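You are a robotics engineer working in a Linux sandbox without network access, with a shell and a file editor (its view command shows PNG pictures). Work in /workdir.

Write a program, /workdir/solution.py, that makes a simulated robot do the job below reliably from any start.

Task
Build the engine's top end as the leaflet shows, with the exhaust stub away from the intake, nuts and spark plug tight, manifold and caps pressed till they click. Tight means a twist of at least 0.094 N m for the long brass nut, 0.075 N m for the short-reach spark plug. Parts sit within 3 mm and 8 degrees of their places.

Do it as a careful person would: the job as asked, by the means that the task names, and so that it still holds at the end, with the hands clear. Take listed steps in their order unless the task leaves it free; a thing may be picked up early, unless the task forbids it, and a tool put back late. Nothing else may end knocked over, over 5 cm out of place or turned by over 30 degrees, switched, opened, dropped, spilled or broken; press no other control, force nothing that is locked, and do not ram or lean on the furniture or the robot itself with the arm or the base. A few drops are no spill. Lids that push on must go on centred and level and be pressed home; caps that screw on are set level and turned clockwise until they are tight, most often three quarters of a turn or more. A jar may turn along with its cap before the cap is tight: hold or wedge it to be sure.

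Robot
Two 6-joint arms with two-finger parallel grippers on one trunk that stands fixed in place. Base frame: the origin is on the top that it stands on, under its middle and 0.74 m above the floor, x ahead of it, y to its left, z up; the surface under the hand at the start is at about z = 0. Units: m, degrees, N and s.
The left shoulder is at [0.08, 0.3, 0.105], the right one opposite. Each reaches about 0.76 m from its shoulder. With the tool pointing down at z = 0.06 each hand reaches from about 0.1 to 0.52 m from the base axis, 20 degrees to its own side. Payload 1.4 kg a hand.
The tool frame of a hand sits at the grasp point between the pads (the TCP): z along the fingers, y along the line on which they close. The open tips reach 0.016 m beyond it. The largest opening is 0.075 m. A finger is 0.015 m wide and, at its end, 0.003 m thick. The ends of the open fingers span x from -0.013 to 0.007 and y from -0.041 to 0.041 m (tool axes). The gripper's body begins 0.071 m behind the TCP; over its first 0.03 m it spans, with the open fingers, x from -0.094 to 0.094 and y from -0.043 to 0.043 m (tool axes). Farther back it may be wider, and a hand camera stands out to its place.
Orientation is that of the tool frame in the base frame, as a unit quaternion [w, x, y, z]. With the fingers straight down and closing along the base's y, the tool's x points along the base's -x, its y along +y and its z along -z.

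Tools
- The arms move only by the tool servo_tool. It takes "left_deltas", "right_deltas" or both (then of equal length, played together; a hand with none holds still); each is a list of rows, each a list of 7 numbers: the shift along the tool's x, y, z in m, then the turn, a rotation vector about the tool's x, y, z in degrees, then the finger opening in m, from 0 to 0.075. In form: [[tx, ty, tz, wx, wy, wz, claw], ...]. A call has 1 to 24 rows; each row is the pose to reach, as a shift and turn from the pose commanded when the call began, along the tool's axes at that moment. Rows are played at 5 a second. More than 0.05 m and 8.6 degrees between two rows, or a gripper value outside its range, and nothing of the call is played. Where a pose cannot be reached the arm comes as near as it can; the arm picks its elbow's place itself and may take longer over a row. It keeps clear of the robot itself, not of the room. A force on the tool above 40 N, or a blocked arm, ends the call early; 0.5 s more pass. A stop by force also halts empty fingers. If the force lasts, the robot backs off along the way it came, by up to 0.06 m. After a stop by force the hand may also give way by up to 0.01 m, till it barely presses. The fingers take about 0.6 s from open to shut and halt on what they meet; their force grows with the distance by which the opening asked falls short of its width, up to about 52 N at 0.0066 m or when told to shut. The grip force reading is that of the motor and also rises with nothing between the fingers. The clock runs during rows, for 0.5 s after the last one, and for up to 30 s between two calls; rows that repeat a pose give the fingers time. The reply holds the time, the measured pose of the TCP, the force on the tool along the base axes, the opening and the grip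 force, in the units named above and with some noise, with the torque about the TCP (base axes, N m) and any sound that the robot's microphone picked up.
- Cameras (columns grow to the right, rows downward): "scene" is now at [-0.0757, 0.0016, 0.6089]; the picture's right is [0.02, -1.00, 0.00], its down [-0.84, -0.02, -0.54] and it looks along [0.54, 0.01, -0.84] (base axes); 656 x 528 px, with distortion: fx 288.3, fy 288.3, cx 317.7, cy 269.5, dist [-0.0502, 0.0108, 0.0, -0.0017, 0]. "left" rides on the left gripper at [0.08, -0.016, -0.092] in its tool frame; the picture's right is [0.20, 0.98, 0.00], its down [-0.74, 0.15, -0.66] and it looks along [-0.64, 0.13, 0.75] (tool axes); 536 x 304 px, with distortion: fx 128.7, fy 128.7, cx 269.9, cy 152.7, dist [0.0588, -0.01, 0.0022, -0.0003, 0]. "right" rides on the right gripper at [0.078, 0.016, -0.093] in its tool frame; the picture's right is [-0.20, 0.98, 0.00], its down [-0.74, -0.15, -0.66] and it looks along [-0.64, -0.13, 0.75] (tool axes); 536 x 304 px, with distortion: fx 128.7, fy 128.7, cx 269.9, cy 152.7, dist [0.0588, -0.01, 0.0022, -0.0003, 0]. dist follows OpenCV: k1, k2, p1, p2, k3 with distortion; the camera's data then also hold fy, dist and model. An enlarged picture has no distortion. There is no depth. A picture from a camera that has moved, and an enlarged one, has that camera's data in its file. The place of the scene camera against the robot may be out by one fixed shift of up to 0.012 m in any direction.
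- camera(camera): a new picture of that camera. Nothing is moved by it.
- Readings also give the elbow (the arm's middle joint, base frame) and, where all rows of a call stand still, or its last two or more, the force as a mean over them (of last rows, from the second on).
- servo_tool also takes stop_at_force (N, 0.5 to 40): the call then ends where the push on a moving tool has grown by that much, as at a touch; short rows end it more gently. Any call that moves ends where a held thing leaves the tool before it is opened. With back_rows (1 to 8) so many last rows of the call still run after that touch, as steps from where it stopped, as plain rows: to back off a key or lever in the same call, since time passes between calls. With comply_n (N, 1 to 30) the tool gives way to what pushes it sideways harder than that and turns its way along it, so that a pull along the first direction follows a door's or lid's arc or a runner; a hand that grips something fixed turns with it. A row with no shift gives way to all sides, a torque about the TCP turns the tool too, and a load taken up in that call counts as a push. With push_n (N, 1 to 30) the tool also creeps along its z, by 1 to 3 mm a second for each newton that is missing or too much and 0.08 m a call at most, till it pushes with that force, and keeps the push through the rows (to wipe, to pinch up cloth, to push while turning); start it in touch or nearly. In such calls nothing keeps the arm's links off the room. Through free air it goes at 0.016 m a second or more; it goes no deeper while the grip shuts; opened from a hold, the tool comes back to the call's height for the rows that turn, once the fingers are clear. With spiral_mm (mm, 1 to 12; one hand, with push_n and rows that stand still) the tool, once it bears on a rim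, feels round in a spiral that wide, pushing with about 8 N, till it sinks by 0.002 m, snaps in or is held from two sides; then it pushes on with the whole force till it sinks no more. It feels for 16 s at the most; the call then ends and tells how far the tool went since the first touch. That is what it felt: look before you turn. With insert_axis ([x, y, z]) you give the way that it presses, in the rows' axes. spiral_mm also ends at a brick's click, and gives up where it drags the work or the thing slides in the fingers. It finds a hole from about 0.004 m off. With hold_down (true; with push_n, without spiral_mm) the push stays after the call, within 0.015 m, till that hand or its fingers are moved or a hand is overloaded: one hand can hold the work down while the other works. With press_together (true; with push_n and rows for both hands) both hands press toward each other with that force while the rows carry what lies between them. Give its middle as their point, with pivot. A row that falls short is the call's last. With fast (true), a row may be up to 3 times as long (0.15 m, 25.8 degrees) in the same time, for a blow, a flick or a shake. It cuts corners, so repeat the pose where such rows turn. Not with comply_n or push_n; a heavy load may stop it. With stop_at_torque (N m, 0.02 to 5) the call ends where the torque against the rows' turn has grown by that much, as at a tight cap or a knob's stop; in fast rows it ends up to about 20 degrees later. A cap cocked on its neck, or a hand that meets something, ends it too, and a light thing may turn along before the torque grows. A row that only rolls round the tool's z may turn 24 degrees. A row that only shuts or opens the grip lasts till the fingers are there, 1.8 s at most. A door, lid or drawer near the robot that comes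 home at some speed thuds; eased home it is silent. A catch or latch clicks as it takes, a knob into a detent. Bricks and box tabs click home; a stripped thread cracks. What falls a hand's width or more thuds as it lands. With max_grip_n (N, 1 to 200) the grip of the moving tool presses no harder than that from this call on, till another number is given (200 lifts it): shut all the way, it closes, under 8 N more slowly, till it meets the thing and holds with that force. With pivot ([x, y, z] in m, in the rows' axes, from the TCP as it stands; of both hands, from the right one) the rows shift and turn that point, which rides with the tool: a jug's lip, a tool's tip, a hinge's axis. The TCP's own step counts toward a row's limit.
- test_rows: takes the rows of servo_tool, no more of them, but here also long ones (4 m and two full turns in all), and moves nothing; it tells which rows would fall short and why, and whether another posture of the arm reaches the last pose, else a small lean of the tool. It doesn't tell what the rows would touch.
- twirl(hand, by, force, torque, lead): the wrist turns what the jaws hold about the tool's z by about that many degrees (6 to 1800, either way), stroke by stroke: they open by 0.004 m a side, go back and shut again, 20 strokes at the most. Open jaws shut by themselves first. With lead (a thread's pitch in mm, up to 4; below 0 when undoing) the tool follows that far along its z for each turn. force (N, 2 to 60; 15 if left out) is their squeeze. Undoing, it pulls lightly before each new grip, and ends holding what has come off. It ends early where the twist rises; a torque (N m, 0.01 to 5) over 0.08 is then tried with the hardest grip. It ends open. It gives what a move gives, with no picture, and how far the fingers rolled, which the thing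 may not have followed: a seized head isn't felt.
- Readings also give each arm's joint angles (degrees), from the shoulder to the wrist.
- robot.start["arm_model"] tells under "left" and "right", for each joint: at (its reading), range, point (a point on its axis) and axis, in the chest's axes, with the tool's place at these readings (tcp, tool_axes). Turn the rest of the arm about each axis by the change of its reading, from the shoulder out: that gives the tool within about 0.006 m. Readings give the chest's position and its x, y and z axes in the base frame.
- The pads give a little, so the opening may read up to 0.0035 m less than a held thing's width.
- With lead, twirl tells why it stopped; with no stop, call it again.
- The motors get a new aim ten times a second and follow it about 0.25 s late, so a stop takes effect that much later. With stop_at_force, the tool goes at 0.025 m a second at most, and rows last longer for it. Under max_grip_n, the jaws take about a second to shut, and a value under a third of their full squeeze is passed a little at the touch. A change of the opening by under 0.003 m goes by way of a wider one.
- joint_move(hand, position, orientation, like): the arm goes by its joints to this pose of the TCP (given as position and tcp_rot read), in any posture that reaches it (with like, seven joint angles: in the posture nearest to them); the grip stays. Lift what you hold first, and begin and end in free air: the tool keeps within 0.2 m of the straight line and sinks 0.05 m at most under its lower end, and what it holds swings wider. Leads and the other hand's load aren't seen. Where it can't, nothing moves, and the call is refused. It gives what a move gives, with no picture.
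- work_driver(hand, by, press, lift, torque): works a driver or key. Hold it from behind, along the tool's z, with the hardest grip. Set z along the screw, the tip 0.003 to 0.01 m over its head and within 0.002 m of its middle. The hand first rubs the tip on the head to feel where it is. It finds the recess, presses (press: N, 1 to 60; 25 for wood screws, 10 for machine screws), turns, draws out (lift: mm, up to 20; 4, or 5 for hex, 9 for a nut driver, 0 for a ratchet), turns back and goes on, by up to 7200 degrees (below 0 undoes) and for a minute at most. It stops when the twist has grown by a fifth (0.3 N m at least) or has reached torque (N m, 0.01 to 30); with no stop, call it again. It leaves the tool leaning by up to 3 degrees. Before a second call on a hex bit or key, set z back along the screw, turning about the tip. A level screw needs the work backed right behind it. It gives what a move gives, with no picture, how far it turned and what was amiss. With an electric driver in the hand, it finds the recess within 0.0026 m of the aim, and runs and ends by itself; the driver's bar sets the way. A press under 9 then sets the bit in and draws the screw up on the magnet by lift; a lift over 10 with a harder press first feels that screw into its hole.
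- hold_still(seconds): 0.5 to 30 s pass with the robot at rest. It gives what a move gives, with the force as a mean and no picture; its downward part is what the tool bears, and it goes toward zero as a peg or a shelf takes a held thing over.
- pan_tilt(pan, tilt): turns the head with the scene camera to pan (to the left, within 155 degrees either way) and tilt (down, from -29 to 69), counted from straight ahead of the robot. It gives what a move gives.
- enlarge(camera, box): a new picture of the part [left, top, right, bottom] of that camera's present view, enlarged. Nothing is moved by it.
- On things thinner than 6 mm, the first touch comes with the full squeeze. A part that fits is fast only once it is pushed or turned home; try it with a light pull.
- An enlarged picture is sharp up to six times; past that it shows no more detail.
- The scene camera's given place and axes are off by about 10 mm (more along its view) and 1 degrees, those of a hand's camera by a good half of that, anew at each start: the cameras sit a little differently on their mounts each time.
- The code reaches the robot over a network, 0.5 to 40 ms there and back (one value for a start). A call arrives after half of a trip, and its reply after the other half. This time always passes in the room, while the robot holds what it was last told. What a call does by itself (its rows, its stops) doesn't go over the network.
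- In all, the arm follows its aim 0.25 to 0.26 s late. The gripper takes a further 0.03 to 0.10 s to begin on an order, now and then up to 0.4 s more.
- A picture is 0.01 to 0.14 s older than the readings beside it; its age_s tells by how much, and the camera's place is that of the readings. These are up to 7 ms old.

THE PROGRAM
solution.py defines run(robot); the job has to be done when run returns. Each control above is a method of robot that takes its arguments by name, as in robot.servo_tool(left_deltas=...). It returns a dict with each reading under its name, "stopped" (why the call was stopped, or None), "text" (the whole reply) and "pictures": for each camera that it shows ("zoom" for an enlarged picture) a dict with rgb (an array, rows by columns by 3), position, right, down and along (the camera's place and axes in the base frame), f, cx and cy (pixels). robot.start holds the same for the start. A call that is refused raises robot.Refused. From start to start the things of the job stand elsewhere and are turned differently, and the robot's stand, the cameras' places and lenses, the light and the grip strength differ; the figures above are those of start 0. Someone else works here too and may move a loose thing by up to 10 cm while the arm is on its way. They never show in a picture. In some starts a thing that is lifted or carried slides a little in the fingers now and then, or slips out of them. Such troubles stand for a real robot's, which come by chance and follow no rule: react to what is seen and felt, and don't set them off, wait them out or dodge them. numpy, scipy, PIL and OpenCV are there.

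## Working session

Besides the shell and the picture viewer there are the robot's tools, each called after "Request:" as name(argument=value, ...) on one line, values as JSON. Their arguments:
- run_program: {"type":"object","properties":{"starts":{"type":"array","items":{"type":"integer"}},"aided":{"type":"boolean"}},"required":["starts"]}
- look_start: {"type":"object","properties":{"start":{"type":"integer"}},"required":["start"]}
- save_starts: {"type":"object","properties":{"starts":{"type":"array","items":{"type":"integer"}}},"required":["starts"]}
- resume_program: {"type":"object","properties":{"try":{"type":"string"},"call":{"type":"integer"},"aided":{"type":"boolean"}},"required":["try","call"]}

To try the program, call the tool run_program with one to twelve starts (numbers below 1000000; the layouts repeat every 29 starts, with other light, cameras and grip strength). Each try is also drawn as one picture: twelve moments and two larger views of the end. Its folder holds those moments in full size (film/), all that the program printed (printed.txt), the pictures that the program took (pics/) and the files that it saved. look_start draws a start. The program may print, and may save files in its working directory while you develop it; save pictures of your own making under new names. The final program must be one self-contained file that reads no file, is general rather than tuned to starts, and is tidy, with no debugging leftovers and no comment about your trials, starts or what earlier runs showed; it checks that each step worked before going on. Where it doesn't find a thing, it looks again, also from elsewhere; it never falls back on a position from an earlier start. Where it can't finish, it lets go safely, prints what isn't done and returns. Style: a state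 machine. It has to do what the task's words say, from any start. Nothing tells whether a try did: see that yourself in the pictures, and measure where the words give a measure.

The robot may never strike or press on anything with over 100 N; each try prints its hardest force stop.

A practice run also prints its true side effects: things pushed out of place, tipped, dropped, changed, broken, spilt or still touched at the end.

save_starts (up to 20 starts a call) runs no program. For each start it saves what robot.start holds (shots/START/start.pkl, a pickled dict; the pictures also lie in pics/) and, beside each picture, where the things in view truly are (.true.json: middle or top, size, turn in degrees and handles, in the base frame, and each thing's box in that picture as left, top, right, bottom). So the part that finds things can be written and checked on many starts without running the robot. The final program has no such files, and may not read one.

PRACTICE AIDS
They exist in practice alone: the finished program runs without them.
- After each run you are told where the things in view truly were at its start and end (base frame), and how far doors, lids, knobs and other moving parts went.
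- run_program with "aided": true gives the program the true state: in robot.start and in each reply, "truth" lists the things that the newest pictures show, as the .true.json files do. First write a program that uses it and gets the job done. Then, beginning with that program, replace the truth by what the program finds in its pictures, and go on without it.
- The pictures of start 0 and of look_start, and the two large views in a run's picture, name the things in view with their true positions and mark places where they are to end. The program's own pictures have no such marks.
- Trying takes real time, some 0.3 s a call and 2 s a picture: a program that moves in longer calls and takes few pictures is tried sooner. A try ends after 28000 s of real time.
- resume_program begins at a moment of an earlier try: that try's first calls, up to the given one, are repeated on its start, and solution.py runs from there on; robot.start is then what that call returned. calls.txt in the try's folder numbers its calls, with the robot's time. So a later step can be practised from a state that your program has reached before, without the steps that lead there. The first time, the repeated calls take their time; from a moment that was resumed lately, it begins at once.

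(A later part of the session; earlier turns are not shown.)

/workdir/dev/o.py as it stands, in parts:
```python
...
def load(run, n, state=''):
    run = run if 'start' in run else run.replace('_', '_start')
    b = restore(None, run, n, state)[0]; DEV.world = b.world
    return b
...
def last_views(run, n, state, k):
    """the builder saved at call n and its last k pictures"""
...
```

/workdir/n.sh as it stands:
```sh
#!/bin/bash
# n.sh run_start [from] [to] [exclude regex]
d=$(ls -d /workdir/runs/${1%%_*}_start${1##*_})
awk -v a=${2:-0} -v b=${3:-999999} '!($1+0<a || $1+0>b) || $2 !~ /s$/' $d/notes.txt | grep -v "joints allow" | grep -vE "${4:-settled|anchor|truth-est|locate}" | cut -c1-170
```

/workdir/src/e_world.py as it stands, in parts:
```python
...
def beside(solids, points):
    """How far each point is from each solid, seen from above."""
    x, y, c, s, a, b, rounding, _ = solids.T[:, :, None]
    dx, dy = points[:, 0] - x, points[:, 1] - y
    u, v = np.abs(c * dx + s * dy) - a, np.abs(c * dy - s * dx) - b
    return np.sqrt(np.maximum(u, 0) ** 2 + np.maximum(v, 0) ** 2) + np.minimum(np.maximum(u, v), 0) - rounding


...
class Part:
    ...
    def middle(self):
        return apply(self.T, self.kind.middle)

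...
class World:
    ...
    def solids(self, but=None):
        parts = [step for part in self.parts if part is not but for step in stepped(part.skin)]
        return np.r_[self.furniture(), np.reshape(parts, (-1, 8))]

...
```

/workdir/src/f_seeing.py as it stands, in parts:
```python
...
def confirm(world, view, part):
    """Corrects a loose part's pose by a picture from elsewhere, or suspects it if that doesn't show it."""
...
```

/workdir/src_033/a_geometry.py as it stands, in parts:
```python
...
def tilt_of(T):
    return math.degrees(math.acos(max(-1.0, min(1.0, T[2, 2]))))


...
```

```bash
cd /workdir && cat src/f_seeing.py && cat tmp/t.py
```

```text
# ---------------------------------------------------------------- finding things in pictures

TRACE, FAINT, CLEAR = 0.29, 0.38, 0.56


def edges_in(view, shape, others, most):
    """The edge points of a fixed shape that a picture shows, and their directions."""
    inside = view.shows(view.project(shape.edges[:, 0]), -10)
    return outline(Shape(shape.faces, shape.edges[inside]), np.eye(4), view.eye, others, most)


def match(views, kind, T, spread, others, reach=5, trust=0.55, slack=()):
    """Fits a part to pictures. Gives how well it shows there, with that much trust in what is hidden, and its pose.
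    The slack tells how far each camera may be off its place along its own axes."""
    place, start, score = about(T, kind.middle), None, 0.0
    if slack:
        spread = np.pad(spread, (0, np.size(slack))) + np.diag(np.r_[np.zeros(6), np.ravel(slack)] ** 2)
    for width in (reach, 3):
        edges, share = [], 0.0
        for k, view in zip(itertools.count(6, 3), views):
            points, along = outline(kind.shape, T, view.eye, most=260)
            spots, screens = apply(T, points), others + [body for body in view.near if body[0] is not kind.shape]
            seen = view.tells_of(spots) & ~hidden(spots, view.eye, screens, 2.5)
            if seen.sum() >= max(12, 0.3 * len(seen)):
                edges.append((view, points[seen], along[seen],
                              lambda x, k=k, back=inv(view.T): shift(*x[k:k + 3]) @ back @ place(x[:6])))
                share = max(share, seen.mean())
        if not edges:
            return 0.0, T
        fit = Fit(edges, spread, width, start)
        T, start = place(fit.x[:6]), fit.x
        score = fit.score * min(1.0, trust + (1 - trust) * share / 0.75) * min(1.0, 0.4 + 3 * fit.variety)
        if score < 0.25:
            break
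    return score, T


def facing_right(views, kind, T, others, bias):
    """T, or T turned by half a turn if the cylinder's stub shows better so, by more than the bias."""
    def evidence(P):
        total = 0.0
        for view in views:
            screens = others + [(kind.shape, P)] + [body for body in view.near if body[0] is not kind.shape]
            points, along = outline(STUB, P, view.eye, screens)
            if len(points) > 10:
                fit = Fit([(view, points, along, lambda x: inv(view.T) @ nudged(P, x))], [0.5] * 3 + [0.1] * 3, 3)
                total += (fit.score - 0.33) * fit.count
        return total

    if kind is CYLINDER:  #D
        note("stub", evidence(T), evidence(T @ turn(2, 180)), yaw_of(T))  #D
    return T @ turn(2, 180) if kind is CYLINDER and evidence(T @ turn(2, 180)) > evidence(T) + bias else T


def follow(view, kind, guesses, spread, others, stray, normal):
    """Finds a part that is near one of the guessed poses, up to stray away in the plane with that normal."""
    middle = apply(guesses[0], kind.middle)
    scale = view.f / apply(inv(view.T), middle)[2]
    small = view.halved(round(math.log2(kind.radius * scale / 32)))
    reach, found = min(int(stray * scale * small.f / view.f) + 2, 70), []
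    for T in guesses:
        points, along = outline(kind.shape, T, view.eye, most=200)
        score, moved = peak(small.slide(*small.trace(inv(view.T) @ T, points, along), reach))
        middle = apply(T, kind.middle)
        ray = small.rays(small.project(middle) + moved)
        found.append((score, shift(*view.eye - middle + ray * ((middle - view.eye) @ normal) / (ray @ normal)) @ T))
    starts = guesses[:1] + [T for _, T in sorted(found, key=lambda each: -each[0])[:3]]
    return max((match([view], kind, T, spread, others, 7) for T in starts), key=lambda each: each[0])


def tint(view, kind, T, others):
    """The part's colour against that of the wood."""
    points = apply(T, kind.middle + 0.85 * (kind.skin[::1 + len(kind.skin) // 150] - kind.middle))
    uv = view.project(points[~hidden(points, view.eye, others)])
    u, v = uv[view.shows(uv)].round().astype(int).T
    if not len(u):
        return np.zeros(3)
    return np.median(colour_of(view.rgb[v, u]), 0) - view.wood


def hunt(floors, view, kind, tilts, allowed):
    """Poses at which the picture has edges like those of a part at rest, with rough scores."""
    cell, found = 0.12 * view.f, []
    spans = [(np.arange(n) + 0.5) * size / n for size in (view.width, view.height) for n in [math.ceil(size / cell)]]
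    pixels = np.array(list(itertools.product(*spans)))
    ledges = floors[floors[:, 7] > 18][:, (0, 1, 7)] + (0, 0, kind.height / 3)
    spots = np.r_[view.on_level(pixels[view.rays(pixels)[:, 2] < -0.25], 6 + kind.height / 3),
                  ledges[view.shows(view.project(ledges))]]
    for x, y, z in spots[allowed(spots, 0.1 * np.linalg.norm(spots - view.eye, axis=1))]:
        across = 2 * kind.radius * view.f / apply(inv(view.T), (x, y, z))[2]
        small = view.halved(round(math.log2(across / 42)))
        reach = min(int(0.06 * small.f) + 2, 70)
        for tilt in tilts if across > 13 else ():
            period = kind.period if tilt % 180 == 0 else 180 if kind.reversible and tilt == 90 else 360
            for yaw in range(0, period or 1, 12 if kind.radius > 30 else 45 if kind is WASHER else 20):
                T = kind.resting(x, y, z - kind.height / 3, yaw, tilt)
                edges = small.trace(inv(view.T) @ T, *kind.sketch(apply(inv(T), view.eye)))
                found.append((*peak(small.slide(*edges, reach)), small, T))
    poses = []
    for score, moved, small, T in sorted(found, key=lambda each: -each[0])[:40]:
        middle = apply(T, kind.middle)
        T = shift(*small.on_level(small.project(middle) + moved, middle[2]) - middle) @ T
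        rests = [P for P in supported(floors, kind, T, view.eye) if allowed(apply(P, kind.middle)[None], 0)[0]]
        poses += [(score * likeness(view, kind, P, []), view, P) for P in rests]
    return poses


def looseness(kind, T):
    """How far the pose of a part at rest may differ from a guess at it."""
    rocking = 5 if kind.height < 2 else 0.3 if abs(T[2, 2]) > 0.99 else 3
    return 4, 4, 0.3 + 0.4 * rocking, rocking, rocking, 12


def likeness(view, kind, T, others):
    """1 where the picture has the part's colour, less the more it differs."""
    colour = tint(view, kind, T, others)
    excess = np.maximum(np.maximum(kind.tints[0] - colour, colour - kind.tints[1]), 0)
    return max(0.4, 1 - float(excess @ (1, 2.5, 2.5)))


def at_rest(world, view, kind, T, reach, trust):
    """The part that a picture shows near a pose. It scores less where its colour or the way it lies is unlikely."""
    others = world.bodies()
    score, T = match([view], kind, T, looseness(kind, T), others, reach, trust)
    if score > FAINT:
        score *= likeness(view, kind, T, others + view.near)
        score -= 0.035 * min(max(unrest(world.solids(), kind, T) - 1.2, 0), 4)
        score -= (0.1 if kind.radius > 40 else 0.02) * (kind.tilt(T) > 45)
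    return Part(kind, T, score, view.eye)


def sightings(world, views, kind, tilts, allowed, tries):
    """Parts of a kind that the pictures may show, where allowed(spots, margin) holds."""
    floors, tried, parts = world.floors(), [], []
    for view in views:
        if view.explained is None:
            built = sum((part.kind.shape.moved(part.T) for part in world.parts if part.fitted), BENCH)
            view.explain(*edges_in(view, built, view.near, 3000))
    rough = sorted((each for view in views for each in hunt(floors, view, kind, tilts, allowed)), key=lambda e: -e[0])
    for _, view, T in rough:
        spot = apply(T, kind.middle)
        known = any(norm(spot - part.middle) < 8 for part in world.parts)
        if len(tried) < tries and not known and sum(norm(spot - other) < kind.radius for other in tried) < 4:
            tried.append(spot)
            parts.append(at_rest(world, view, kind, T, *((8, 0.55) if kind.radius > 20 else (4, 0.25))))
    return parts


def discover(world, views, kind, allowed):
    """Adds to the world the parts of a kind that it lacks or suspects, as far as the pictures show them.
    A part that shows clearly takes the place of smaller ones that were seen in it."""
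    seen, kept = [part for part in world.loose(kind) if part.suspect], []
    world.parts = [part for part in world.parts if part not in seen]
    wanted = sum(step.kind is kind for step in STEPS) - sum(part.kind is kind for part in world.parts)
    mirages = [part for part in world.mirages if part.kind is kind]
    firm = [part for part in world.parts if part.fitted or part.kind.radius > 0.6 * kind.radius]
    for tilts in (kind.rests[:1], kind.rests[1:]):
        if sum(part.score > CLEAR + 0.1 for part in kept) < wanted:
            seen, kept = seen + sightings(world, views, kind, tilts, allowed, 12 + 12 * wanted), []
            for part in sorted(seen, key=lambda each: -each.score):
                rivals = kept + (firm if part.score > CLEAR else world.parts + mirages)
                if (part.score > min(0.5, FAINT + 0.04 * len(mirages)) and len(kept) < wanted
                        and not any(map(part.overlaps, rivals))):
                    kept.append(part)
    for part in kept:
        part.T = facing_right(views, kind, part.T, world.bodies(), 0)
        note("found", kind.name, part.score, part.middle, yaw_of(part.T), tilt_of(part.T))  #D
    world.parts = [part for part in world.parts if not any(each.overlaps(part) for each in kept)] + kept


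def by_size(world, view, kind, T):
    """The pose near T that suits a close picture best, whatever the part may rest on."""
    sight = unit(view.eye - apply(T, kind.middle))
    found = [match([view], kind, shift(*depth * sight) @ T, (5, 5, 5, 2, 2, 8), world.bodies(), 7) for depth in (0, -7, 7)]
    return max(found, key=lambda each: each[0] + 0.02 * (each is found[0]))[1]


def confirm(world, view, part):
    """Corrects a loose part's pose by a picture from elsewhere, or suspects it if that doesn't show it."""
    kind, middle, sight = part.kind, part.middle, unit(part.eye - part.middle)
    world.parts.remove(part)
    guesses = [part.T] + supported(world.floors(), kind, part.T, part.eye)
    bulky = kind.radius > 11 and kind.height > 2
    guesses += [by_size(world, view, kind, shift(*depth * sight) @ part.T) for depth in (8, 16, 24) if bulky]
    seen = [at_rest(world, view, kind, T, 8, 0.55) for T in guesses]
    for tilt in kind.rests:
        seen += sightings(world, [view], kind, [tilt],
                          lambda spots, margin: np.linalg.norm(spots - middle, axis=1) < 35 + margin, 4)
    best = max(seen, key=lambda found: found.score + 0.025 * (found is seen[0])
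               - 0.012 * min(norm(np.cross(found.middle - middle, sight)), 8))
    best.T = by_size(world, view, kind, best.T) if bulky else best.T
    note("refind", kind.name, best.score, best.middle - middle, "z", kind.underside(best.T), "tilt", tilt_of(best.T), "unrest", unrest(world.solids(), kind, best.T))  #D
    mark_part([view], kind, best.T)  #D
    part.suspect = best.score < (TRACE if part.score > CLEAR and norm(best.middle - middle) < 1.5 else FAINT)
    if part.suspect:
        part.score = min(part.score, FAINT + 0.05)
    else:
        if kind is CYLINDER and best.T[:3, 0] @ part.T[:3, 0] < 0:
            best.T = best.T @ turn(2, 180)
        part.T, part.eye = facing_right([view], kind, best.T, world.bodies(), 10), best.eye
        part.score = max(best.score, CLEAR)
    world.parts.append(part)


def anchor(world, view, camera, shape=BENCH, reach=8):
    """Teaches the calibration what the fixed edges in a picture say about the pose that camera() gives."""
    T = view.T = camera()
    points, along = edges_in(view, shape, view.near + world.bodies()[1:], 1000)
    if len(points) < 70:
        return 0.0
    J = world.calibration.slopes(camera)
    spread = world.calibration.spread(J)
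    fit = Fit([(view, points, along, lambda x: inv(nudged(T, x)))], spread, reach)
    surprise = math.sqrt(fit.x @ np.linalg.solve(spread, fit.x))
    note("anchor", fit.score, fit.count, fit.x, "surprise", surprise)  #D
    if fit.score < FAINT or surprise > 8:
        return 0.0
    world.calibration.learn(J, fit)
    view.T = camera()
    mark(view, points)  #D
    return fit.score


def locate(world, view, camera, shape=BENCH):
    """As anchor, for a picture in which the shape may be far from where it is expected."""
    T = view.T = camera()
    points, along = outline(shape, np.eye(4), view.eye, view.near, 1200)
    inside = view.shows(view.project(points))
    if inside.sum() < 70:
        return 0.0
    points, along, small, guesses = points[inside], along[inside], view.halved(), []
    ahead = unit(points.mean(0) - view.eye)
    for roll, depth in itertools.product((-6, -3, 0, 3, 6), (-20, 0, 20)):
        guess = nudged(T, np.r_[ahead * depth, ahead * roll])
        score, moved = peak(small.slide(*small.trace(inv(guess), points, along), 40))
        guesses.append((score, guess @ shift(*(-moved * apply(inv(guess), points.mean(0))[2] / small.f))))
    spread = world.calibration.spread(world.calibration.slopes(camera))
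    fits = [Fit([(view, points, along, lambda x: inv(nudged(T, x)))], spread, 12, gap(T, guess))
            for _, guess in sorted(guesses, key=lambda each: -each[0])[:5]]
    best = max(fits, key=lambda fit: fit.score)
    note("locate", [fit.score for fit in fits], best.x)  #D
    if best.score < FAINT:
        return 0.0
    world.calibration.assume(camera, nudged(T, best.x))
    return anchor(world, view, camera, shape)
exec(open('/workdir/dev/o.py').read())
for run,o,n in (('033_32',89,96),('033_32',187,192),('033_32',432,437),('033_54',343,348),('033_54',354,357)):
    b0=load(run,o,'OFFER'); b,vs=last_views(run,n,'ALIGN',3); a=b.arm; old=a.tool@a.grip; a.grip=b0.arm.grip
    t=time.time(); s,T=in_fingers(vs,a); print(run,n,'%.2f'%s,gap(old,T),'prior',gap(old,a.tool@a.grip),'%.1fs'%(time.time()-t))
b0=load('033_54',334,'APPROACH'); b,vs=last_views('033_54',336,'TAKE',1); b.part.T=b0.part.T; b.part.eye=b0.part.eye; confirm(b.world,vs[0],b.part)
b0=load('032_22',327,'APPROACH'); b,vs=last_views('032_22',329,'TAKE',1); b.part.T=b0.part.T; b.part.eye=b0.part.eye; confirm(b.world,vs[0],b.part)
b=load('033_49',145,'RECOVER'); print(b.arm.q,b.arm.trim,leeway(b.arm.q))
b=load('033_32',1058,'RECOVER'); print(b.arm.q,b.arm.trim,leeway(b.arm.q), b.arm.reading(b.grasp.over(HOVER)))
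```

```bash
cd /workdir && cat src/h_planning.py
```

```text
# ---------------------------------------------------------------- planning ways and grasps

HOVER = 16.0


def balls(arm, frames):
    """Middles and radii of balls that cover the camera, the wrist and the forearm."""
    lens = apply(arm.mount, (0, 0, -12))
    on_tool = [lens, 0.65 * lens + (0, 0, -42), 0.3 * lens + (0, 0, -84), (-44, 0, -115), (-44, 0, -166)]
    elbow, wrist = frames[2, :3, 3], frames[3, :3, 3]
    forearm = wrist + np.linspace(0, 1, 5)[:, None] * (elbow - wrist)
    return (np.r_[apply(frames[-1], on_tool), apply(frames[3], [(70, 0, 50)]), forearm],
            np.array([18, 10, 10, 42, 42, 38, 42, 44, 48, 54, 60]))


def room(arm, q, solids, opening, carried=None, shy=0.0):
    """How far the arm at these readings stays from the solids and, less shy, from itself. A margin that grows with
    the distance from the fingertips is taken off."""
    allowed = berth(arm.hand, q, opening) - 4
    if allowed < -5:
        return allowed
    frames = arm.frames(q)
    skin = hand_skin(opening) if carried is None else np.r_[hand_skin(opening), carried]
    middles, radii = balls(arm, frames)
    points = apply(frames[-1], skin)
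    apart = np.r_[distances(solids, points, 25.0), distances(solids, middles, radii.max() + 25.0)]
    for limb, low, high, radius in ((frames[1], 40, 264, 22 + shy), (frames[0], -105, 35, 38 + shy)):
        x, y, z = apply(inv(limb), np.r_[points, middles[:4]]).T
        apart[:len(x)] = np.minimum(apart[:len(x)], np.sqrt(x * x + y * y + (z - np.clip(z, low, high)) ** 2) - radius)
    return float(min(allowed, (apart - np.r_[0.04 * np.maximum(TIP - skin[:, 2], 0), radii + 4]).min()))


def raised(arm, q, height):
    """Readings with the tool that much higher, drawn away from the arm's foot if it is close to it, and leaning
    outward no more than the wrist needs."""
    T = chain(arm.hand, q)[-1]
    outward = np.clip(200 - norm((T[:3, 3] - foot(arm.hand))[:2]), 0, 0.7 * height)
    T = shift(*outward * turn(2, q[0])[:2, 0], height) @ T
    for lean in range(0, 80, 3):
        higher = joints(arm.hand, nudged(T, np.r_[0, 0, 0, -lean * turn(2, q[0])[:3, 1]]))
        if leeway(higher) >= min(leeway(q), 1.0) - 0.01:
            return higher if berth(arm.hand, higher, arm.opening) > 4 else None
    return None


def route(arm, goal, at_a_pinch):
    """The corners of a way from the arm's aim to the goal: up, across and down. None where there is no clear one."""
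    solids, opening, carried = arm.world.solids(), arm.opening, arm.carried
    ladders = []
    for q in (arm.aim, goal):
        rungs = [raised(arm, q, height) for height in (25, 55, 90, 130, 170, 210, 250)]
        ladders.append([q] + [rung for rung in rungs if rung is not None])

    others, sizes = balls(arm.other, arm.other.frames(arm.other.q))
    others, sizes = np.r_[others, apply(arm.other.tool, [(-10, 0, -25)])], np.r_[sizes, 45]

    def spare(q):
        middles, radii = balls(arm, arm.frames(q))
        apart = np.linalg.norm(middles[:, None] - others, axis=2) - radii[:, None] - sizes
        return min(apart.min() - 40, room(arm, q, solids, opening, carried, 18))

    def clear(a, b, enough):
        count = int(np.abs((b - a) * (8, 8, 6, 5, 3, 2.5)).sum() / 22) + 2
        return all(spare(a + (b - a) * k / (count - 1)) >= enough for k in sorted(range(count), key=lambda k: k % 4))

    pairs = sorted(itertools.product(*(range(len(ladder)) for ladder in ladders)), key=sum)
    tucks = (None, (-15, 0, 60, 0), (-35, 20, 85, 0), (-20, -55, 10, 0))
    margins = (14.0, 5.0, min(-3.0, spare(arm.aim) - 1))[:3 if at_a_pinch else 2]
    for enough, tuck, swing in itertools.product(margins, tucks, (1, 0.6)):
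        for up, down in pairs:
            a, b = ladders[0][up], ladders[1][down]
            detour = [np.r_[swing * q[0], tuck or q[1:5], q[5]] for q in (a, b) if tuck or swing < 1]
            across = [a, *detour, b]
            if all(clear(p, q, enough) for p, q in zip(across, across[1:])):
                return ladders[0][1:up + 1] + across[1:-1] + ladders[1][down::-1]
    return None


def strain(q):
    """The cost of a posture: infinite out of reach, high near the ends of the joints."""
    if leeway(q) < 1:
        return math.inf
    return (max(0.0, 6 - leeway(q)) / 4) ** 2 + (q[5] / 200) ** 2 + (q[4] / 100) ** 2 + (q[1] / 110) ** 2


def crowding(clearance):
    """The cost of having only that much room."""
    if clearance < -1:
        return math.inf
    return (max(0.0, 6 - clearance) / 3.2) ** 3 + 3 * max(0.0, 2.2 - clearance) ** 2


def bite(points):
    """How far the deepest of some points in the tool's frame lies within the outline of the pads."""
    x, _, z = points.T
    return float(np.min([TIP - 0.5 - z, 5.5 - x, (x + 20.3 - 0.9 * z) / 1.345], 0).max(initial=-99))


def grasp_pose(hold, azimuth, lean):
    """The tool's pose in the part's frame. The camera's side of the hand rises with the lean."""
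    cosine, sine = math.cos(math.radians(lean)), math.sin(math.radians(lean))
    inward = hold.depth - 6 * (abs(cosine) + abs(sine))
    height = hold.top - inward if cosine > -0.01 else hold.bottom + inward
    return turn(2, azimuth) @ shift(hold.aside * np.sign(lean), 0, height) @ turn(1, lean) @ DOWN @ shift(z=6 - TIP)


VARIANTS = sorted((a + b + c, spare, shallow, slide) for (spare, a), (shallow, b), (slide, c) in itertools.product(
    ((14, 0), (9, 0.6), (5.5, 2), (4, 5)), ((0, 0), (4, 1.5), (7, 3)), [(k, 0.3 * k * k) for k in range(-3, 4)]))


class Grasp:
    """One way to take a part that has the pose T, or to set it down so. The fingers turn a part that lies askew."""

    def __init__(self, arm, kind, T, hold, azimuth, lean, skew=0.0):
        self.arm, self.kind, self.T, self.hold, self.azimuth, self.lean = arm, kind, T, hold, azimuth, lean
        self.key = arm.hand, hold, azimuth % kind.period if kind.period else 0, lean
        self.tool = T @ grasp_pose(hold, azimuth, lean)
        cornered = kind.period == 60 and azimuth % 60 != 0
        self.width = hold.width * (1.15 if cornered else 1)
        self.span = (self.width + 11 * math.sin(math.radians(abs(skew)))) / math.cos(math.radians(skew))
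        self.opening, self.grounded, self.snug, self.whole_cost = self.width + 14, False, False, None
        slant = 180 - tilt_of(self.tool)
        self.cost = math.inf
        if slant < 62:
            edge_on = kind is WASHER and lean < -35
            self.cost = (slant / 35) ** 2 + (4 * self.tool[2, 1]) ** 2 + hold.price + 3 * cornered + 4 * edge_on
            across = -SIDE[arm.hand] * (self.tool[1, 3] - arm.world.base[1, 3])
            self.cost += strain(arm.reading(self.tool)) + min(max(0.0, across - 80) / 40, 3.5) ** 2 + abs(skew) / 4
        if self.cost < math.inf:
            q = arm.reading(self.over(HOVER))
            allowed = berth(arm.hand, q, self.span) if leeway(q) >= 0.5 else -99
            self.cost += max(0.0, 25 - allowed) / 10 if allowed > -4 else math.inf

    def over(self, margin):
        """The tool's pose, raised till the fingertips are that far above the part."""
        top = apply(self.T, self.kind.corners)[:, 2].max()
        return shift(z=top + margin - apply(self.tool, TOE)[:, 2].min()) @ self.tool

    @property
    def at_hand(self):
        """Whether the hand is poised for this grasp."""
        return norm(gap(self.arm.tool, self.over(HOVER))) < 25

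    def fitted(self, solids):
        """Chooses the opening, the height and the spot on the part that suit the surroundings. Gives the whole cost."""
        if self.whole_cost is None:
            self.whole_cost = math.inf
            breadth = solids[:, 4:6].max(1) if self.kind.height < 2 else solids[:, 4:6].min(1)
            below = (breadth + solids[:, 6] > 16) & (solids[:, 7] < max(18, self.kind.underside(self.T) + 1.5))
            floors, walls = solids[below], solids[~below]
            floors[:, 7] += min(0.0, self.kind.underside(self.T) + 1)
            if self.cost < math.inf and self._room(shift(z=9) @ self.tool, self.span, floors, walls) > -4:
                self._vary(floors, walls)
        return self.whole_cost

    def _room(self, tool, opening, floors, walls):
        arm, rise = self.arm, self.over(HOVER)[2, 3] - tool[2, 3]
        q, higher, lens = arm.reading(tool), arm.reading(shift(z=rise) @ tool), apply(tool @ arm.mount, [(0, 0, -12)])
        if min(leeway(q), leeway(higher)) < 0.5:
            return -99
        return min(room(arm, q, walls, opening), distances(floors, lens)[0] - 21, berth(arm.hand, higher, opening) - 3)

    def _vary(self, floors, walls):
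        plain, hold, thickness, tries = self.tool, self.hold, self.kind.height, 8
        flat = 30 if hold.width > 50 else 0
        band = np.array(list(itertools.product(np.linspace(-flat, flat, 1 + flat), [self.width / 2],
                                               np.linspace(hold.bottom, hold.top, 9))))
        bands = [apply(self.T @ turn(2, self.azimuth), band * (1, side, 1)) for side in (1, -1)]
        for price, spare, shallow, slide in VARIANTS:
            cost, opening = self.cost + price, self.span + spare
            if cost >= self.whole_cost or not tries:
                break
            tool = shift(*slide * (11 if flat else 2.5) * unit(plain[:2, 0])) @ plain
            skin = np.r_[hand_skin(opening), toes(self.width), toes((self.width + opening) / 2)]
            points, margins = apply(tool, skin), 0.05 * (TIP - skin[:, 2])
            lift = float((floor_under(floors, points, 1.2) + margins - points[:, 2]).max())
            tool = shift(z=max(shallow, lift)) @ tool
            depth = min(np.mean([bite(apply(inv(tool), each) + (error, 0, 0)) for error in (-3, 0, 3)]) for each in bands)
            cost += 0.4 * max(0.0, 5 - depth) + 2.5 * max(0.0, min(3.0, 0.4 * thickness) - depth)
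            tips = min(distances(walls, apply(tool, skin[skin[:, 2] > 0][:-2 * len(TOE) * 2])).min(),
                       distances(walls, apply(tool, toes(self.width))).min() + 1.5)
            if opening <= 75 and depth > min(2.0, 0.45 * thickness - 1.3) and cost + crowding(tips) < self.whole_cost:
                cost, tries = cost + crowding(min(tips, self._room(tool, opening, floors, walls))), tries - 1
                if cost < self.whole_cost:
                    under = [floor_under(floors, apply(tool, toes(opening)), margin) for margin in (-3, 3)]
                    self.whole_cost, self.tool, self.opening, self.snug = cost, tool, opening, tips < 2.5
                    self.grounded = lift > shallow - 1.5 and (np.ptp(under) < 1 or thickness < 2)
                    self.why = f"spare {spare} shallow {shallow} slide {slide} lift {lift:.1f} bite {depth:.1f} tips {tips:.1f}"  #D


def leans(kind, hold):
    """The leans at which the pads close on a hold and not on something wider."""
    wider = kind.corners[np.abs(kind.corners[:, 1]) > 0.58 * hold.width]
    return [lean for lean in range(-180, 180, 5) if bite(apply(inv(grasp_pose(hold, 0, lean)), wider)) < -2]


def grasps(arms, kind, T, skew=0.0):
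    """The reachable ways to take a part, not yet checked for room."""
    T = about(T, kind.middle)(np.r_[np.zeros(5), skew])
    flipped = about(T, kind.middle)(np.r_[0, 0, 0, 180 * T[:3, 1]])
    poses = [each for each in (T, flipped) if each[2, 2] > -0.5] if kind.reversible else [T]
    found = []
    for P, hold in itertools.product(poses, kind.holds):
        for lean, azimuth in itertools.product(leans(kind, hold), range(0, 360, kind.facets or 15)):
            _, across, up, _ = (P @ turn(2, azimuth) @ turn(1, lean))[2]
            if up > 0.45 and abs(across) < 0.54:
                found += [Grasp(arm, kind, P, hold, azimuth, lean, skew) for arm in arms]
    return [grasp for grasp in found if grasp.cost < math.inf]


class Placing:
    """The best way for an arm to bring a part, which has the pose grip in the tool's frame, to its seat: how the
    part is turned, how high it is let go, and how far it can be turned back and forth there."""

    ABOVE = 9.0

    def __init__(self, arm, step, grip, width, solids):
        def free(seat, height):
            q = arm.reading(shift(z=height) @ seat @ inv(grip))
            return room(arm, q, solids, self.opening) + 2 if leeway(q) >= 1 else -99.0

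        def swing(seat, way):
            return next((a for a in range(0, 90, 6) if min(free(seat @ turn(2, way * (a + 6)), height)
                                                           for height in (0, step.entry + 4)) < 1.5), 90)

        self.cost, self.seat, self.release, self.swing = math.inf, step.seat, 0.0, (0, 0)
        self.opening = 7 + (1.155 * step.kind.holds[0].width if step.thread else width)
        least, best, most = step.slide
        options = []
        for yaw in range(0, 360, 15 if step.kind.period < 180 else step.kind.period):
            seat = step.seat @ turn(2, yaw)
            over = arm.reading(shift(z=step.entry + self.ABOVE) @ seat @ inv(grip))
            options.append((strain(over) + ((180 - tilt_of(grip)) / 35) ** 2, yaw, seat))
        for cost, _, seat in sorted(options, key=lambda each: each[:2]):
            for release in range(least, most + 1, 4):
                total = cost + (3 + 0.06 * release if release > best else 0)
                if total >= self.cost:
                    break
                total, swings = total + crowding(free(seat, release)), (0, 0)
                if step.thread and total < self.cost:
                    swings = swing(seat, 1), swing(seat, -1)
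                    total += 400 / sum(swings) - 2 if sum(swings) >= 72 else math.inf
                if total < self.cost:
                    self.cost, self.seat, self.release, self.swing = total, seat, release, swings
            if step.thread and self.cost < math.inf:
                break


def second_grip(arm, step, height, solids):
    """The best placing, and the grip for it, of a part that is on its guide that high over its seat."""
    kind, hold = step.kind, step.kind.holds[0]
    azimuths = range(0, kind.period, kind.facets or 45) if kind.period >= 180 else [0]
    grips = [inv(grasp_pose(hold, azimuth, lean)) for azimuth in azimuths for lean in leans(kind, hold) if abs(lean) <= 50]
    options = [(Placing(arm, step, grip, hold.width, solids), grip) for grip in grips]
    return min(options, key=lambda each: each[0].cost + 3 * max(0.0, each[0].release + 2 - max(height, 2)))


def shut_in(world, arms, part):
    """Whether a part lies so close by the engine that it will be hard to grip once the cylinder and the head are on."""
    if part.fitted or part.kind.radius > 40 or norm(part.middle[:2]) > 110:
        return False
    tower = [solid(apply(step.seat, step.kind.corners)) for step in STEPS if step.kind in (CYLINDER, HEAD)]
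    costs = []
    for solids in (world.solids(but=part), np.r_[world.solids(but=part), tower]):
        costs.append(40)
        for grasp in sorted(grasps(arms, part.kind, part.T), key=lambda each: each.cost):
            costs[-1] = min(costs[-1], grasp.fitted(solids)) if grasp.cost < costs[-1] else costs[-1]
    return costs[1] > costs[0] + 6


def hemmed_in(world, part):
    """Whether it is a washer that lies flat and close by a wall."""
    solids = world.solids(but=part)
    walls = solids[solids[:, 7] > part.kind.underside(part.T) + 1.5]
    return part.kind is WASHER and part.kind.tilt(part.T) < 10 and beside(walls, part.middle[None]).min() < 14


def dragging(world, arms, part):
    """How to bring a part into the open with the shut fingertips, on it if it is flat and else behind it: the arm,
    the tool's pose and a level step. None if there is no way."""
    solids, skin, level = world.solids(but=part), part.skin, part.kind.underside(part.T)
    flat = skin[:, 2].max() < level + 6
    walls, steps = solids[solids[:, 7] > level + 2.5], circle(19 if flat else 32, 0, 16)
    feet = apply(world.base, [foot(hand) * (1, 1, 0) for hand in SIDE])
    free = sum(np.minimum(beside(walls, part.middle + share * steps).min(0), 25) for share in (0.5, 1))
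    free += floor_under(solids, part.middle + steps, -3).clip(max=level)
    free += np.linalg.norm(part.middle + steps - feet[:, None], axis=2).min(0).clip(max=150)
    for step in steps[np.argsort(-free)[:6]]:
        if beside(walls, skin + step / 2).min() < min(beside(walls, skin).min(), 0) - 2:
            continue
        x, y, _ = part.middle + (0.15 * step if flat else unit(step) * (((skin - part.middle) @ unit(step)).min() - 10))
        options = []
        for arm, yaw, lean in itertools.product(arms, range(0, 360, 15), (0,) if flat else (-40, -20, 0, 20, 30, 36)):
            tool = shift(x, y, level + flat * part.kind.height) @ turn(2, yaw) @ turn(1, lean) @ DOWN @ shift(z=-TIP)
            tool = shift(z=6 * abs(tool[2, 0])) @ tool
            way = [arm.reading(shift(*aside) @ tool) for aside in ((0, 0, 0), step * (not flat), (0, 0, 2 * HOVER))]
            if all(leeway(q) >= 1 for q in way) and distances(solids, apply(tool, PALM_SKIN)).min() > 6:
                options.append((strain(way[0]) + (lean / 25) ** 2 + crowding(min(room(arm, q, walls, 0) for q in way) - 2),
                                arm, tool, step))
        cost, *best = min(options, key=lambda each: each[0], default=[math.inf])
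        if cost < 30:
            return best
    return None


Plan = collections.namedtuple("Plan", "cost grasp stage", defaults=[math.inf, None, None])
Plan.__doc__ = """How to take a part and, if it can't go to its seat at once, how to set it down on the way."""


class Planner:
    """Finds how to get a part to its seat or, if the step is another part's, into the open. Grasps like those that
    have failed cost more."""

    def __init__(self, world, arms, step, part, failed):
        self.world, self.arms, self.kind, self.failed = world, arms, part.kind, failed
        self.due = step.kind is part.kind
        self.step = step if self.due else next(each for each in STEPS if each.kind is part.kind)
        self.solids = world.solids(but=part)
        self._placings = {}

    def placing_cost(self, grasp):
        """The reed valve's flange hides how it is turned, so a grasp of it is the better the more turns it suits."""
        def cost(azimuth):
            key = hand, hold, azimuth, lean
            if key not in self._placings:
                self._placings[key] = Placing(grasp.arm, self.step, inv(grasp_pose(*key[1:])), grasp.width, self.solids).cost
            return self._placings[key]

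        hand, hold, turned, lean = grasp.key
        if self.kind is REED:
            return cost(turned) + np.mean([min(cost(azimuth), 12) for azimuth in range(15, 180, 30)]) - 2
        return cost(turned if self.kind.facets == 180 else 0)

    def options(self, T, skews=(0,)):
        found = [grasp for skew in skews for grasp in grasps(self.arms, self.kind, T, skew)]
        for grasp in found:
            alike = [1 - norm(gap(tool, grasp.tool)) / 60 for arm, tool in self.failed if arm is grasp.arm]
            grasp.cost += 2.5 * np.maximum(alike, 0).sum() ** 2 + 0.5 * (not grasp.at_hand)
        return sorted(found, key=lambda grasp: grasp.cost)

    def direct(self, options, best=Plan()):
        """The cheapest of the grasps with which the part can be fitted."""
        for grasp in sorted(options, key=lambda each: each.cost + (each.lean / 35) ** 2):
            apt = abs(grasp.lean) <= 65 and not (self.step.thread and grasp.hold.price)
            if apt and grasp.cost + (grasp.lean / 35) ** 2 < best.cost:
                placing = self.placing_cost(grasp)
                if grasp.cost + placing < best.cost and grasp.fitted(self.solids) + placing < best.cost:
                    if self.kind.height < 2:
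                        placing = Placing(grasp.arm, self.step, inv(grasp.tool) @ grasp.T, grasp.width, self.solids).cost
                    best = min(best, Plan(grasp.whole_cost + placing, grasp), key=lambda plan: plan.cost)
        return best

    def stages(self, away=320):
        """For each arm, a free spot on the table at about that distance from its foot."""
        spots = np.array([(x, y, 0.0) for x in range(-210, 160, 15) for y in range(-450, 451, 15)])
        taken = np.r_[self.solids[self.solids[:, 7] > 0], self.world.blind]
        free = np.minimum(beside(taken, spots).min(0) - self.kind.radius, 45)
        reaches = [np.linalg.norm((spots - apply(self.world.base, foot(arm.hand)))[:, :2], axis=1) for arm in self.arms]
        return [spots[np.argmax(free - 0.2 * abs(reach - away) - 0.03 * abs(spots[:, 1]))] for reach in reaches]

    def rest(self, grasp):
        """How to set the part down where, or else much as, it lay when it was taken with that grasp."""
        (x, y, _), lift = self.stages()[0], -self.kind.underside(grasp.T)
        middle = apply(grasp.T, self.kind.middle)
        poses = [shift(x, y, lift) @ turn(2, yaw) @ shift(*-middle[:2]) @ grasp.T for yaw in range(0, 360, 20)]
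        options = [Grasp(grasp.arm, self.kind, T, grasp.hold, grasp.azimuth, grasp.lean) for T in poses]
        return min(options + [grasp], key=lambda each: each.fitted(self.solids) + 3 * (each is not grasp))

    def plan(self, T):
        best = Plan()
        for skews in ((0,), (15, -15), (30, -30))[:3 if self.kind.facets or abs(T[2, 2]) < 0.8 else 1]:
            if best.cost > 30:
                options = self.options(T, skews)
                best = self.direct(options, best) if self.due else best
                for away, dear in ((320, 11), (170, 35)):
                    if best.cost > dear and any(grasp.fitted(self.solids) < best.cost for grasp in options):
                        best = self.staged(T, options, self.stages(away), best)
        return best

    def staged(self, T, options, spots, best):
        """The cheapest way to set the part down where it can be taken better, if that is cheaper than the best so far."""
        firsts = collections.defaultdict(list)
        for grasp in options:
            firsts[grasp.key].append(grasp)
        now = self.kind.tilt(T)
        for tilt in (tilt for tilt in self.kind.rests if tilt == 0 or 30 < abs(tilt) < now + 20):
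            yaws = range(0, 360 if tilt else self.kind.period or 1, 30)
            for (arm, spot), yaw in itertools.product(zip(self.arms, spots), yaws):
                seconds = grasps([arm], self.kind, self.kind.resting(*spot, yaw, tilt))
                onward = 4 + self.direct(seconds, Plan(25 + abs(tilt) / 5 if abs(tilt) < now - 20 else math.inf)).cost
                for second in seconds:
                    for first in firsts[second.key]:
                        if all(cost() + second.cost + onward < best.cost
                               for cost in (lambda: first.cost, lambda: first.fitted(self.solids))):
                            cost = first.whole_cost + second.fitted(self.solids) + onward
                            best = Plan(cost, first, second) if cost < best.cost else best
        return best
```

```bash
cd /workdir && cat > tmp/t.py <<'EOF'
exec(open('/workdir/dev/o.py').read())
for run,a,c in (('033_54',334,336),('032_22',327,329)):
    b0=load(run,a,'APPROACH'); b,vs=last_views(run,c,'TAKE',1); b.part.T=b0.part.T; b.part.eye=b0.part.eye
    print('before',b.part.middle,tilt_of(b.part.T))
    confirm(b.world,vs[0],b.part)
    p=b.part; sk=p.skin; S=b.world.solids(but=p)
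    print(p.middle, 'lowest',sk[sk[:,2].argmin()],'highest',sk[sk[:,2].argmax()])
    near=S[beside(S,p.middle[None])[:,0]<12]
    print(np.round(near,1))
EOF
python3 tmp/t.py; ./n.sh 033_54 330 372 "anchor" | cut -c1-200
```

```text
before [ 35.  302.9  18.5] 0.011635718738150294
336 0s refind washer 0.73 [-0.06 -0.15 1.52] z 15.64 tilt 25.27 unrest 1.23
[ 34.9 302.7  20. ] lowest [ 34.3 308.6  15.8] highest [ 38.9 298.4  24.3]
[[  34.4  230.4    0.     1.    95.     3.5    0.    17. ]
 [ -17.9  230.4    0.     1.   110.    82.5    0.     9. ]
 [   0.     0.     0.     1.  1500.  1500.     0.     0. ]]
before [ 26.3 261.4  13.2] 29.416487820429147
329 0s refind washer 0.86 [-1.39 -1.24 2.11] z 9.97 tilt 35.45 unrest 1.38
[ 24.9 260.2  15.3] lowest [ 20.8 257.   10.2] highest [ 29.6 261.6  20.6]
[[  34.4  230.4    0.     1.    95.     3.5    0.    17. ]
 [ -17.9  230.4    0.     1.   110.    82.5    0.     9. ]
 [   0.     0.     0.     1.  1500.  1500.     0.     0. ]]
331 430s == CHECK washer
334 430s check washer 0.58 [0.57 0.25 0.60] [0.56 0.28 0.32 -1.08 -1.30 -0.10] home 0.58
334 430s FITTED washer
334 430s == CHOOSE washer
334 430s plan 4.09 left 15 spare 14 shallow 0 slide 0 lift -5.9 bite 3.3 tips 4.9 False [35.0 302.9 18.5] None
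334 430s == APPROACH washer
336 437s refind washer 0.73 [-0.06 -0.15 1.52] z 15.64 tilt 25.27 unrest 1.23
336 437s plan 4.36 left 20 spare 14 shallow 0 slide 0 lift -4.5 bite 3.2 tips 4.1 False [34.9 302.7 20.0] None
336 437s == TAKE washer
338 441s settled 2 [-0.05 -0.50 0.11] trim [1.04 -0.45 0.43]
340 443s settled 2 [0.79 -0.23 1.15] trim [-0.11 -0.50 -1.61]
341 444s closed 13.20 [-0.87 -0.29 -1.53 0.12 0.04 -0.08]
343 446s == OFFER washer
343 446s placing 4.11 30.00 6 (0, 0)
348 450s inspect 0.39 [0.00 0.00 0.39] [1.64 -1.36 -1.15 0.08 1.35 0.05]
348 450s placing 4.74 30.00 6 (0, 0)
348 450s == ALIGN washer
351 453s settled 3 [0.11 0.09 0.67] trim [-0.52 -1.13 -1.21]
351 453s == ENTER washer
352 454s peck [0.07 -0.38 11.2 -0.44 -0.30 0.01] sunk 0.78
353 459s stir [-0.09 0.04 10.5 -0.10 -0.04 0.11] sunk 1.45
354 460s == OFFER washer
354 460s placing 4.74 30.00 6 (0, 0)
357 460s inspect 0.30 [0.00 0.15 0.36] [4.16 -4.83 2.43 0.02 -9.49 0.05]
357 460s placing 5.25 30.00 6 (0, 0)
357 460s == ALIGN washer
360 464s settled 3 [0.10 -1.68 0.08] trim [-0.30 -4.76 -1.28]
360 464s == ENTER washer
361 465s peck [0.06 1.90 14.4 0.79 -0.95 0.39] sunk -2.42
362 470s stir [-1.93 -5.82 6.18 0.33 0.99 -0.24] sunk 5.82
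363 471s == OFFER washer
363 471s placing 5.25 30.00 6 (0, 0)
366 471s inspect 0.50 [0.00 0.18 0.62] [-8.49 -6.68 14.5 -0.16 -9.11 -0.09]
366 471s placing 1.55 30.00 2 (0, 0)
366 471s == OFFER washer
366 471s placing 1.55 30.00 2 (0, 0)
371 474s inspect 0.49 [0.00 0.21 0.65] [-9.87 -5.93 12.4 0.11 12.3 0.05]
371 474s placing 1.22 30.00 2 (0, 0)
371 474s == OFFER washer
371 474s placing 1.22 30.00 2 (0, 0)
```

```bash
cd /workdir && cat src/g_robot.py
```

```text
# ---------------------------------------------------------------- the robot

PARKED = np.array([0.0, -45, 25, 35, 0, 0])
READY = np.array([0.0, -5, 0, 70, 0, 0])


class Setback(Exception):
    """A move or a check didn't come out as meant."""


class Rig:
    """The robot with its latest readings, its two arms and its scene camera."""

    def __init__(self, robot, world):
        self.robot, self.world, self.readings = robot, world, robot.start
        self.lenses = {name: View(picture) for name, picture in robot.start["pictures"].items()}
        self.heard = []
        self.arms = [Arm(self, hand) for hand in SIDE]

    def call(self, name, **arguments):
        try:
            reply = getattr(self.robot, name)(**arguments)
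        except self.robot.Refused as refusal:
            raise Setback(f"{name} was refused: {refusal}") from refusal
        called(name, arguments, reply)  #D
        if "time" in reply:
            self.readings = reply
        self.heard += re.findall("[a-z]+", str(reply.get("heard", "")))
        return reply

    def enlarge(self, camera, pixel, f):
        """A picture with about that focal length round a pixel of the camera's whole view."""
        lens = self.lenses[camera]
        size = np.array([lens.width, lens.height], float)
        half = size / 2 / min(max(f / lens.f, 1.0), 6.0)
        middle = np.clip(pixel, half, size - half)
        box = np.r_[middle - half, middle + half].tolist()
        view = View(self.call("enlarge", camera=camera, box=box)["pictures"]["zoom"])
        view.number = DEV.n  #D
        return view

    def park(self):
        for arm in self.arms:
            arm.park()

    def onlookers(self, arm, point, reach):
        """Pictures of what is within reach of a point of the engine from the scene camera and from the idle hand."""
        views = [self.scene(self.scene_pixel(point), 2200)]
        anchor(self.world, views[0], self.head_pose)
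        arm.other.watch()
        views.append(arm.other.look(point, 38000 / reach))
        return views

    def stands(self):
        base = self.world.base
        return [(POLE, base)] + [(PEDESTAL, base @ shift(*foot(hand)[:2])) for hand in SIDE]

    def head_pose(self):
        return self.world.base @ self.world.calibration.head(self.lenses["scene"].read)

    def scene(self, pixel, f):
        view = self.enlarge("scene", pixel, f)
        view.T = self.head_pose()
        view.near = self.stands() + [body for arm in self.arms for body in arm.bodies()]
        return view

    def scene_pixel(self, point):
        return self.lenses["scene"].pixels(apply(inv(self.head_pose()), point))


class Arm:
    """One arm: its readings, the pose that it was last told, its camera and the part in its fingers."""

    def __init__(self, rig, hand):
        self.rig, self.hand, self.world = rig, hand, rig.world
        self.q = self.aim = self.sent = joints(hand, self._read())
        self.adrift = self.watching = False
        self.claw, self.trim = self.opening, np.zeros(3)
        self.given_mount = self.mount = inv(self._read()) @ rig.lenses[hand].read
        self.held = self.grip = None

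    def _read(self):
        w, *v = self.rig.readings[self.hand + "_tcp_rot"]
        R = rot(unit(np.array(v, float)) * 2 * math.degrees(math.atan2(norm(v), w)))
        return pose(R, 1000 * np.array(self.rig.readings[self.hand + "_position"]))

    def _arrive(self, T, aims):
        q = joints(self.hand, T)
        self.world.calibration.moved(self.hand, aims + np.linspace(self.q - aims[0], q - aims[-1], len(aims)))
        self.q = q

    @property
    def other(self):
        return next(arm for arm in self.rig.arms if arm is not self)

    @property
    def opening(self):
        return 1000 * self.rig.readings[self.hand + "_grip_width"]

    @property
    def load(self):
        return self.held.kind.mass if self.held else 0.0

    @property
    def carried(self):
        return apply(self.grip, self.held.kind.skin) if self.held else None

    def frames(self, q):
        return self.world.calibration.frames(self.hand, q, self.load)

    def reading(self, T):
        return self.world.calibration.reading(self.hand, T, self.load)

    @property
    def tool(self):
        return self.frames(self.q)[-1]

    def camera_pose(self):
        return self.tool @ self.mount

    def bodies(self):
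        frames = self.frames(self.q)
        return [(LIMB, frames[1]), (LIMB, frames[2] @ turn(1, 76)), (WRIST, frames[-1]),
                (LENS, frames[-1] @ self.mount), (fingers(self.opening), frames[-1]),
                *([(self.held.kind.shape, frames[-1] @ self.grip)] if self.held else [])]

    def look(self, point, f):
        pixel = self.rig.lenses[self.hand].pixels(apply(inv(self.camera_pose()), point))
        view = self.rig.enlarge(self.hand, pixel, f)
        self._arrive(view.read @ inv(self.given_mount), [self.aim] * 2)
        view.T, view.wood = self.camera_pose(), self.rig.lenses[self.hand].wood
        own = [body for body in self.bodies() if body[0] not in (WRIST, LENS)]
        view.near = self.rig.stands() + self.other.bodies() + own
        return view

    # -- moving

    def deflection(self, q, weight):
        """How far a weight (kg) in the hand bends the soft joints."""
        frames = chain(self.hand, q)
        return np.degrees((burden(frames, weight) - burden(frames, 0)) / STIFFNESS)

    def _deltas(self, path, claws):
        """The rows for readings, with turns that run on steadily past half a turn."""
        back, rows, turned = inv(chain(self.hand, self.sent)[-1]), [], np.zeros(3)
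        for q, claw in zip(path, claws):
            D = back @ chain(self.hand, q)[-1]
            turned = min(rotvec(D), rotvec(D) - 360 * unit(rotvec(D)), key=lambda each: norm(each - turned))
            rows.append(np.r_[D[:3, 3] / 1000, turned, np.clip(claw / 1000, 0, 0.075)].tolist())
        return {self.hand + "_deltas": rows}

    def play(self, path, claws=None, **options):
        """Sends joint readings as rows, and raises a setback where the robot stops short."""
        claws, self.watching = [self.claw] * len(path) if claws is None else claws, False
        for first in range(0, len(path), 24):
            aims = [self.aim, *path[first:first + 24]]
            braced = [np.clip(q - self.deflection(q, self.load), *np.add(LIMITS, [[-1.5], [1.5]])) for q in aims[1:]]
            deltas = self._deltas(braced, claws[first:])
            self.aim, self.sent, self.claw = aims[-1], braced[-1], claws[first + len(braced) - 1]
            try:
                reply = self.rig.call("servo_tool", **deltas, **options)
                self._arrive(self._read(), aims)
                if reply["stopped"] or "out of reach" in reply["text"]:
                    raise Setback(reply["stopped"] or "a pose is out of reach")
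            except Setback:
                self.steady()
                raise

    def steady(self):
        """Tells the robot to stay where it is, so that what it aims at is known again after a stop."""
        self.aim = self.sent = self.q
        T = chain(self.hand, self.q)[-1]
        half = math.radians(norm(rotvec(T))) / 2
        try:
            self.rig.call("joint_move", hand=self.hand, position=(T[:3, 3] / 1000).tolist(),
                          orientation=[math.cos(half), *(math.sin(half) * unit(rotvec(T))).tolist()])
            self._arrive(self._read(), [self.aim] * 2)
            self.adrift = False
        except Setback as setback:
            note("not steadied", setback)  #D
            self.adrift = True

    def rows(self, corners, step, swing=7.6):
        """Readings that lead from the present aim through the corners in steps that one row can take."""
        path = []
        for a, b in zip([self.aim, *corners], corners):
            poses = [chain(self.hand, a + share * (b - a))[-1] for share in np.linspace(0, 1, 11)]
            moves = np.array([gap(A, B) for A, B in zip(poses, poses[1:])])
            size = max(np.linalg.norm(moves[:, :3], axis=1).max() / step, np.linalg.norm(moves[:, 3:], axis=1).max() / swing)
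            count = int(10 * size) + 1
            path += [a + (b - a) * (k + 1) / count for k in range(count)]
        return path

    def travel(self, goal, claw=None):
        """Goes to joint readings by a way that is clear of everything."""
        if self.adrift:
            self.steady()
        if claw is not None and claw < self.opening - 3 and berth(self.hand, goal, self.opening) < 30:
            self.jaws(claw)
        alone = not self.other.watching or goal is PARKED
        corners = route(self, goal, alone)
        if not corners and not alone:
            self.other.park()
            corners = route(self, goal, True)
        if not corners:
            raise Setback("there is no clear way")
        path = self.rows(corners, 45.0)
        last = path[-2] if len(path) > 1 else self.aim
        self.claw, self.trim = self.claw if claw is None else claw, np.zeros(3)
        self.play(path[:-1] + [0.4 * last + 0.6 * goal, 0.1 * last + 0.9 * goal, goal])
        if norm(gap(self.tool, self.frames(goal)[-1])[:3]) > 15:
            self.steady()
            raise Setback("the arm didn't get where it was sent")

    def told(self, T):
        """The readings to ask for so that the tool comes to a pose."""
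        q = self.reading(shift(*self.trim) @ T)
        if leeway(q) < -4:
            raise Setback("a pose is out of reach")
        return np.clip(q, *np.add(LIMITS, [[-1.5], [1.5]]))

    def bearing(self, T, force):
        """The readings to ask for so that the tool, held up at a pose, presses down with that force (N)."""
        q = self.told(T)
        return q + self.deflection(q, force / 9.81)

    def move(self, T, step=20.0, **options):
        """Goes straight to a pose, slowing toward the end. Gives what is left of the way."""
        start = shift(*-self.trim) @ self.frames(self.aim)[-1]
        way = gap(start, T)
        count = int(max(norm(way[:3]) / step, norm(way[3:]) / 5) + 1.4)
        shares = 1 - np.linspace(1, 0, count + 1)[1:] ** 1.5
        self.play([self.told(nudged(start, share * way)) for share in shares], **options)
        return gap(self.tool, T)[:3]

    def settle(self, T, sideways=0.6, upright=1.0, tries=5, step=20.0):
        """Goes to a pose in free air and makes up for the joints' friction."""
        for _ in range(tries):
            left = self.move(T, step)
            if norm(left[:2]) < sideways and abs(left[2]) < upright:
                break
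            self.trim = np.clip(self.trim + 0.7 * left, -8, 8)
        note("settled", _ + 1, left, "trim", self.trim)  #D
        return left

    def jaws(self, opening, **options):
        self.play([self.aim] * 2, [opening] * 2, **options)

    def park(self):
        if np.abs(self.aim - PARKED).max() > 3:
            self.travel(PARKED)

    def make_way(self, point):
        """Folds the arm away, unless it is watching the engine from well beside that point."""
        if not self.watching or SIDE[self.hand] * (self.tool[1, 3] - point[1]) < 190:
            self.park()

    def watch(self):
        """Holds the camera beside the engine."""
        if not self.watching:
            side = SIDE[self.hand]
            self.travel(self.told(shift(40, 240 * side - 20, 170) @ turn(2, -50 * side) @ turn(1, -45) @ DOWN), 20)
            anchor(self.world, self.look((0, -15, 90), 330), self.camera_pose)
            self.watching = True
```

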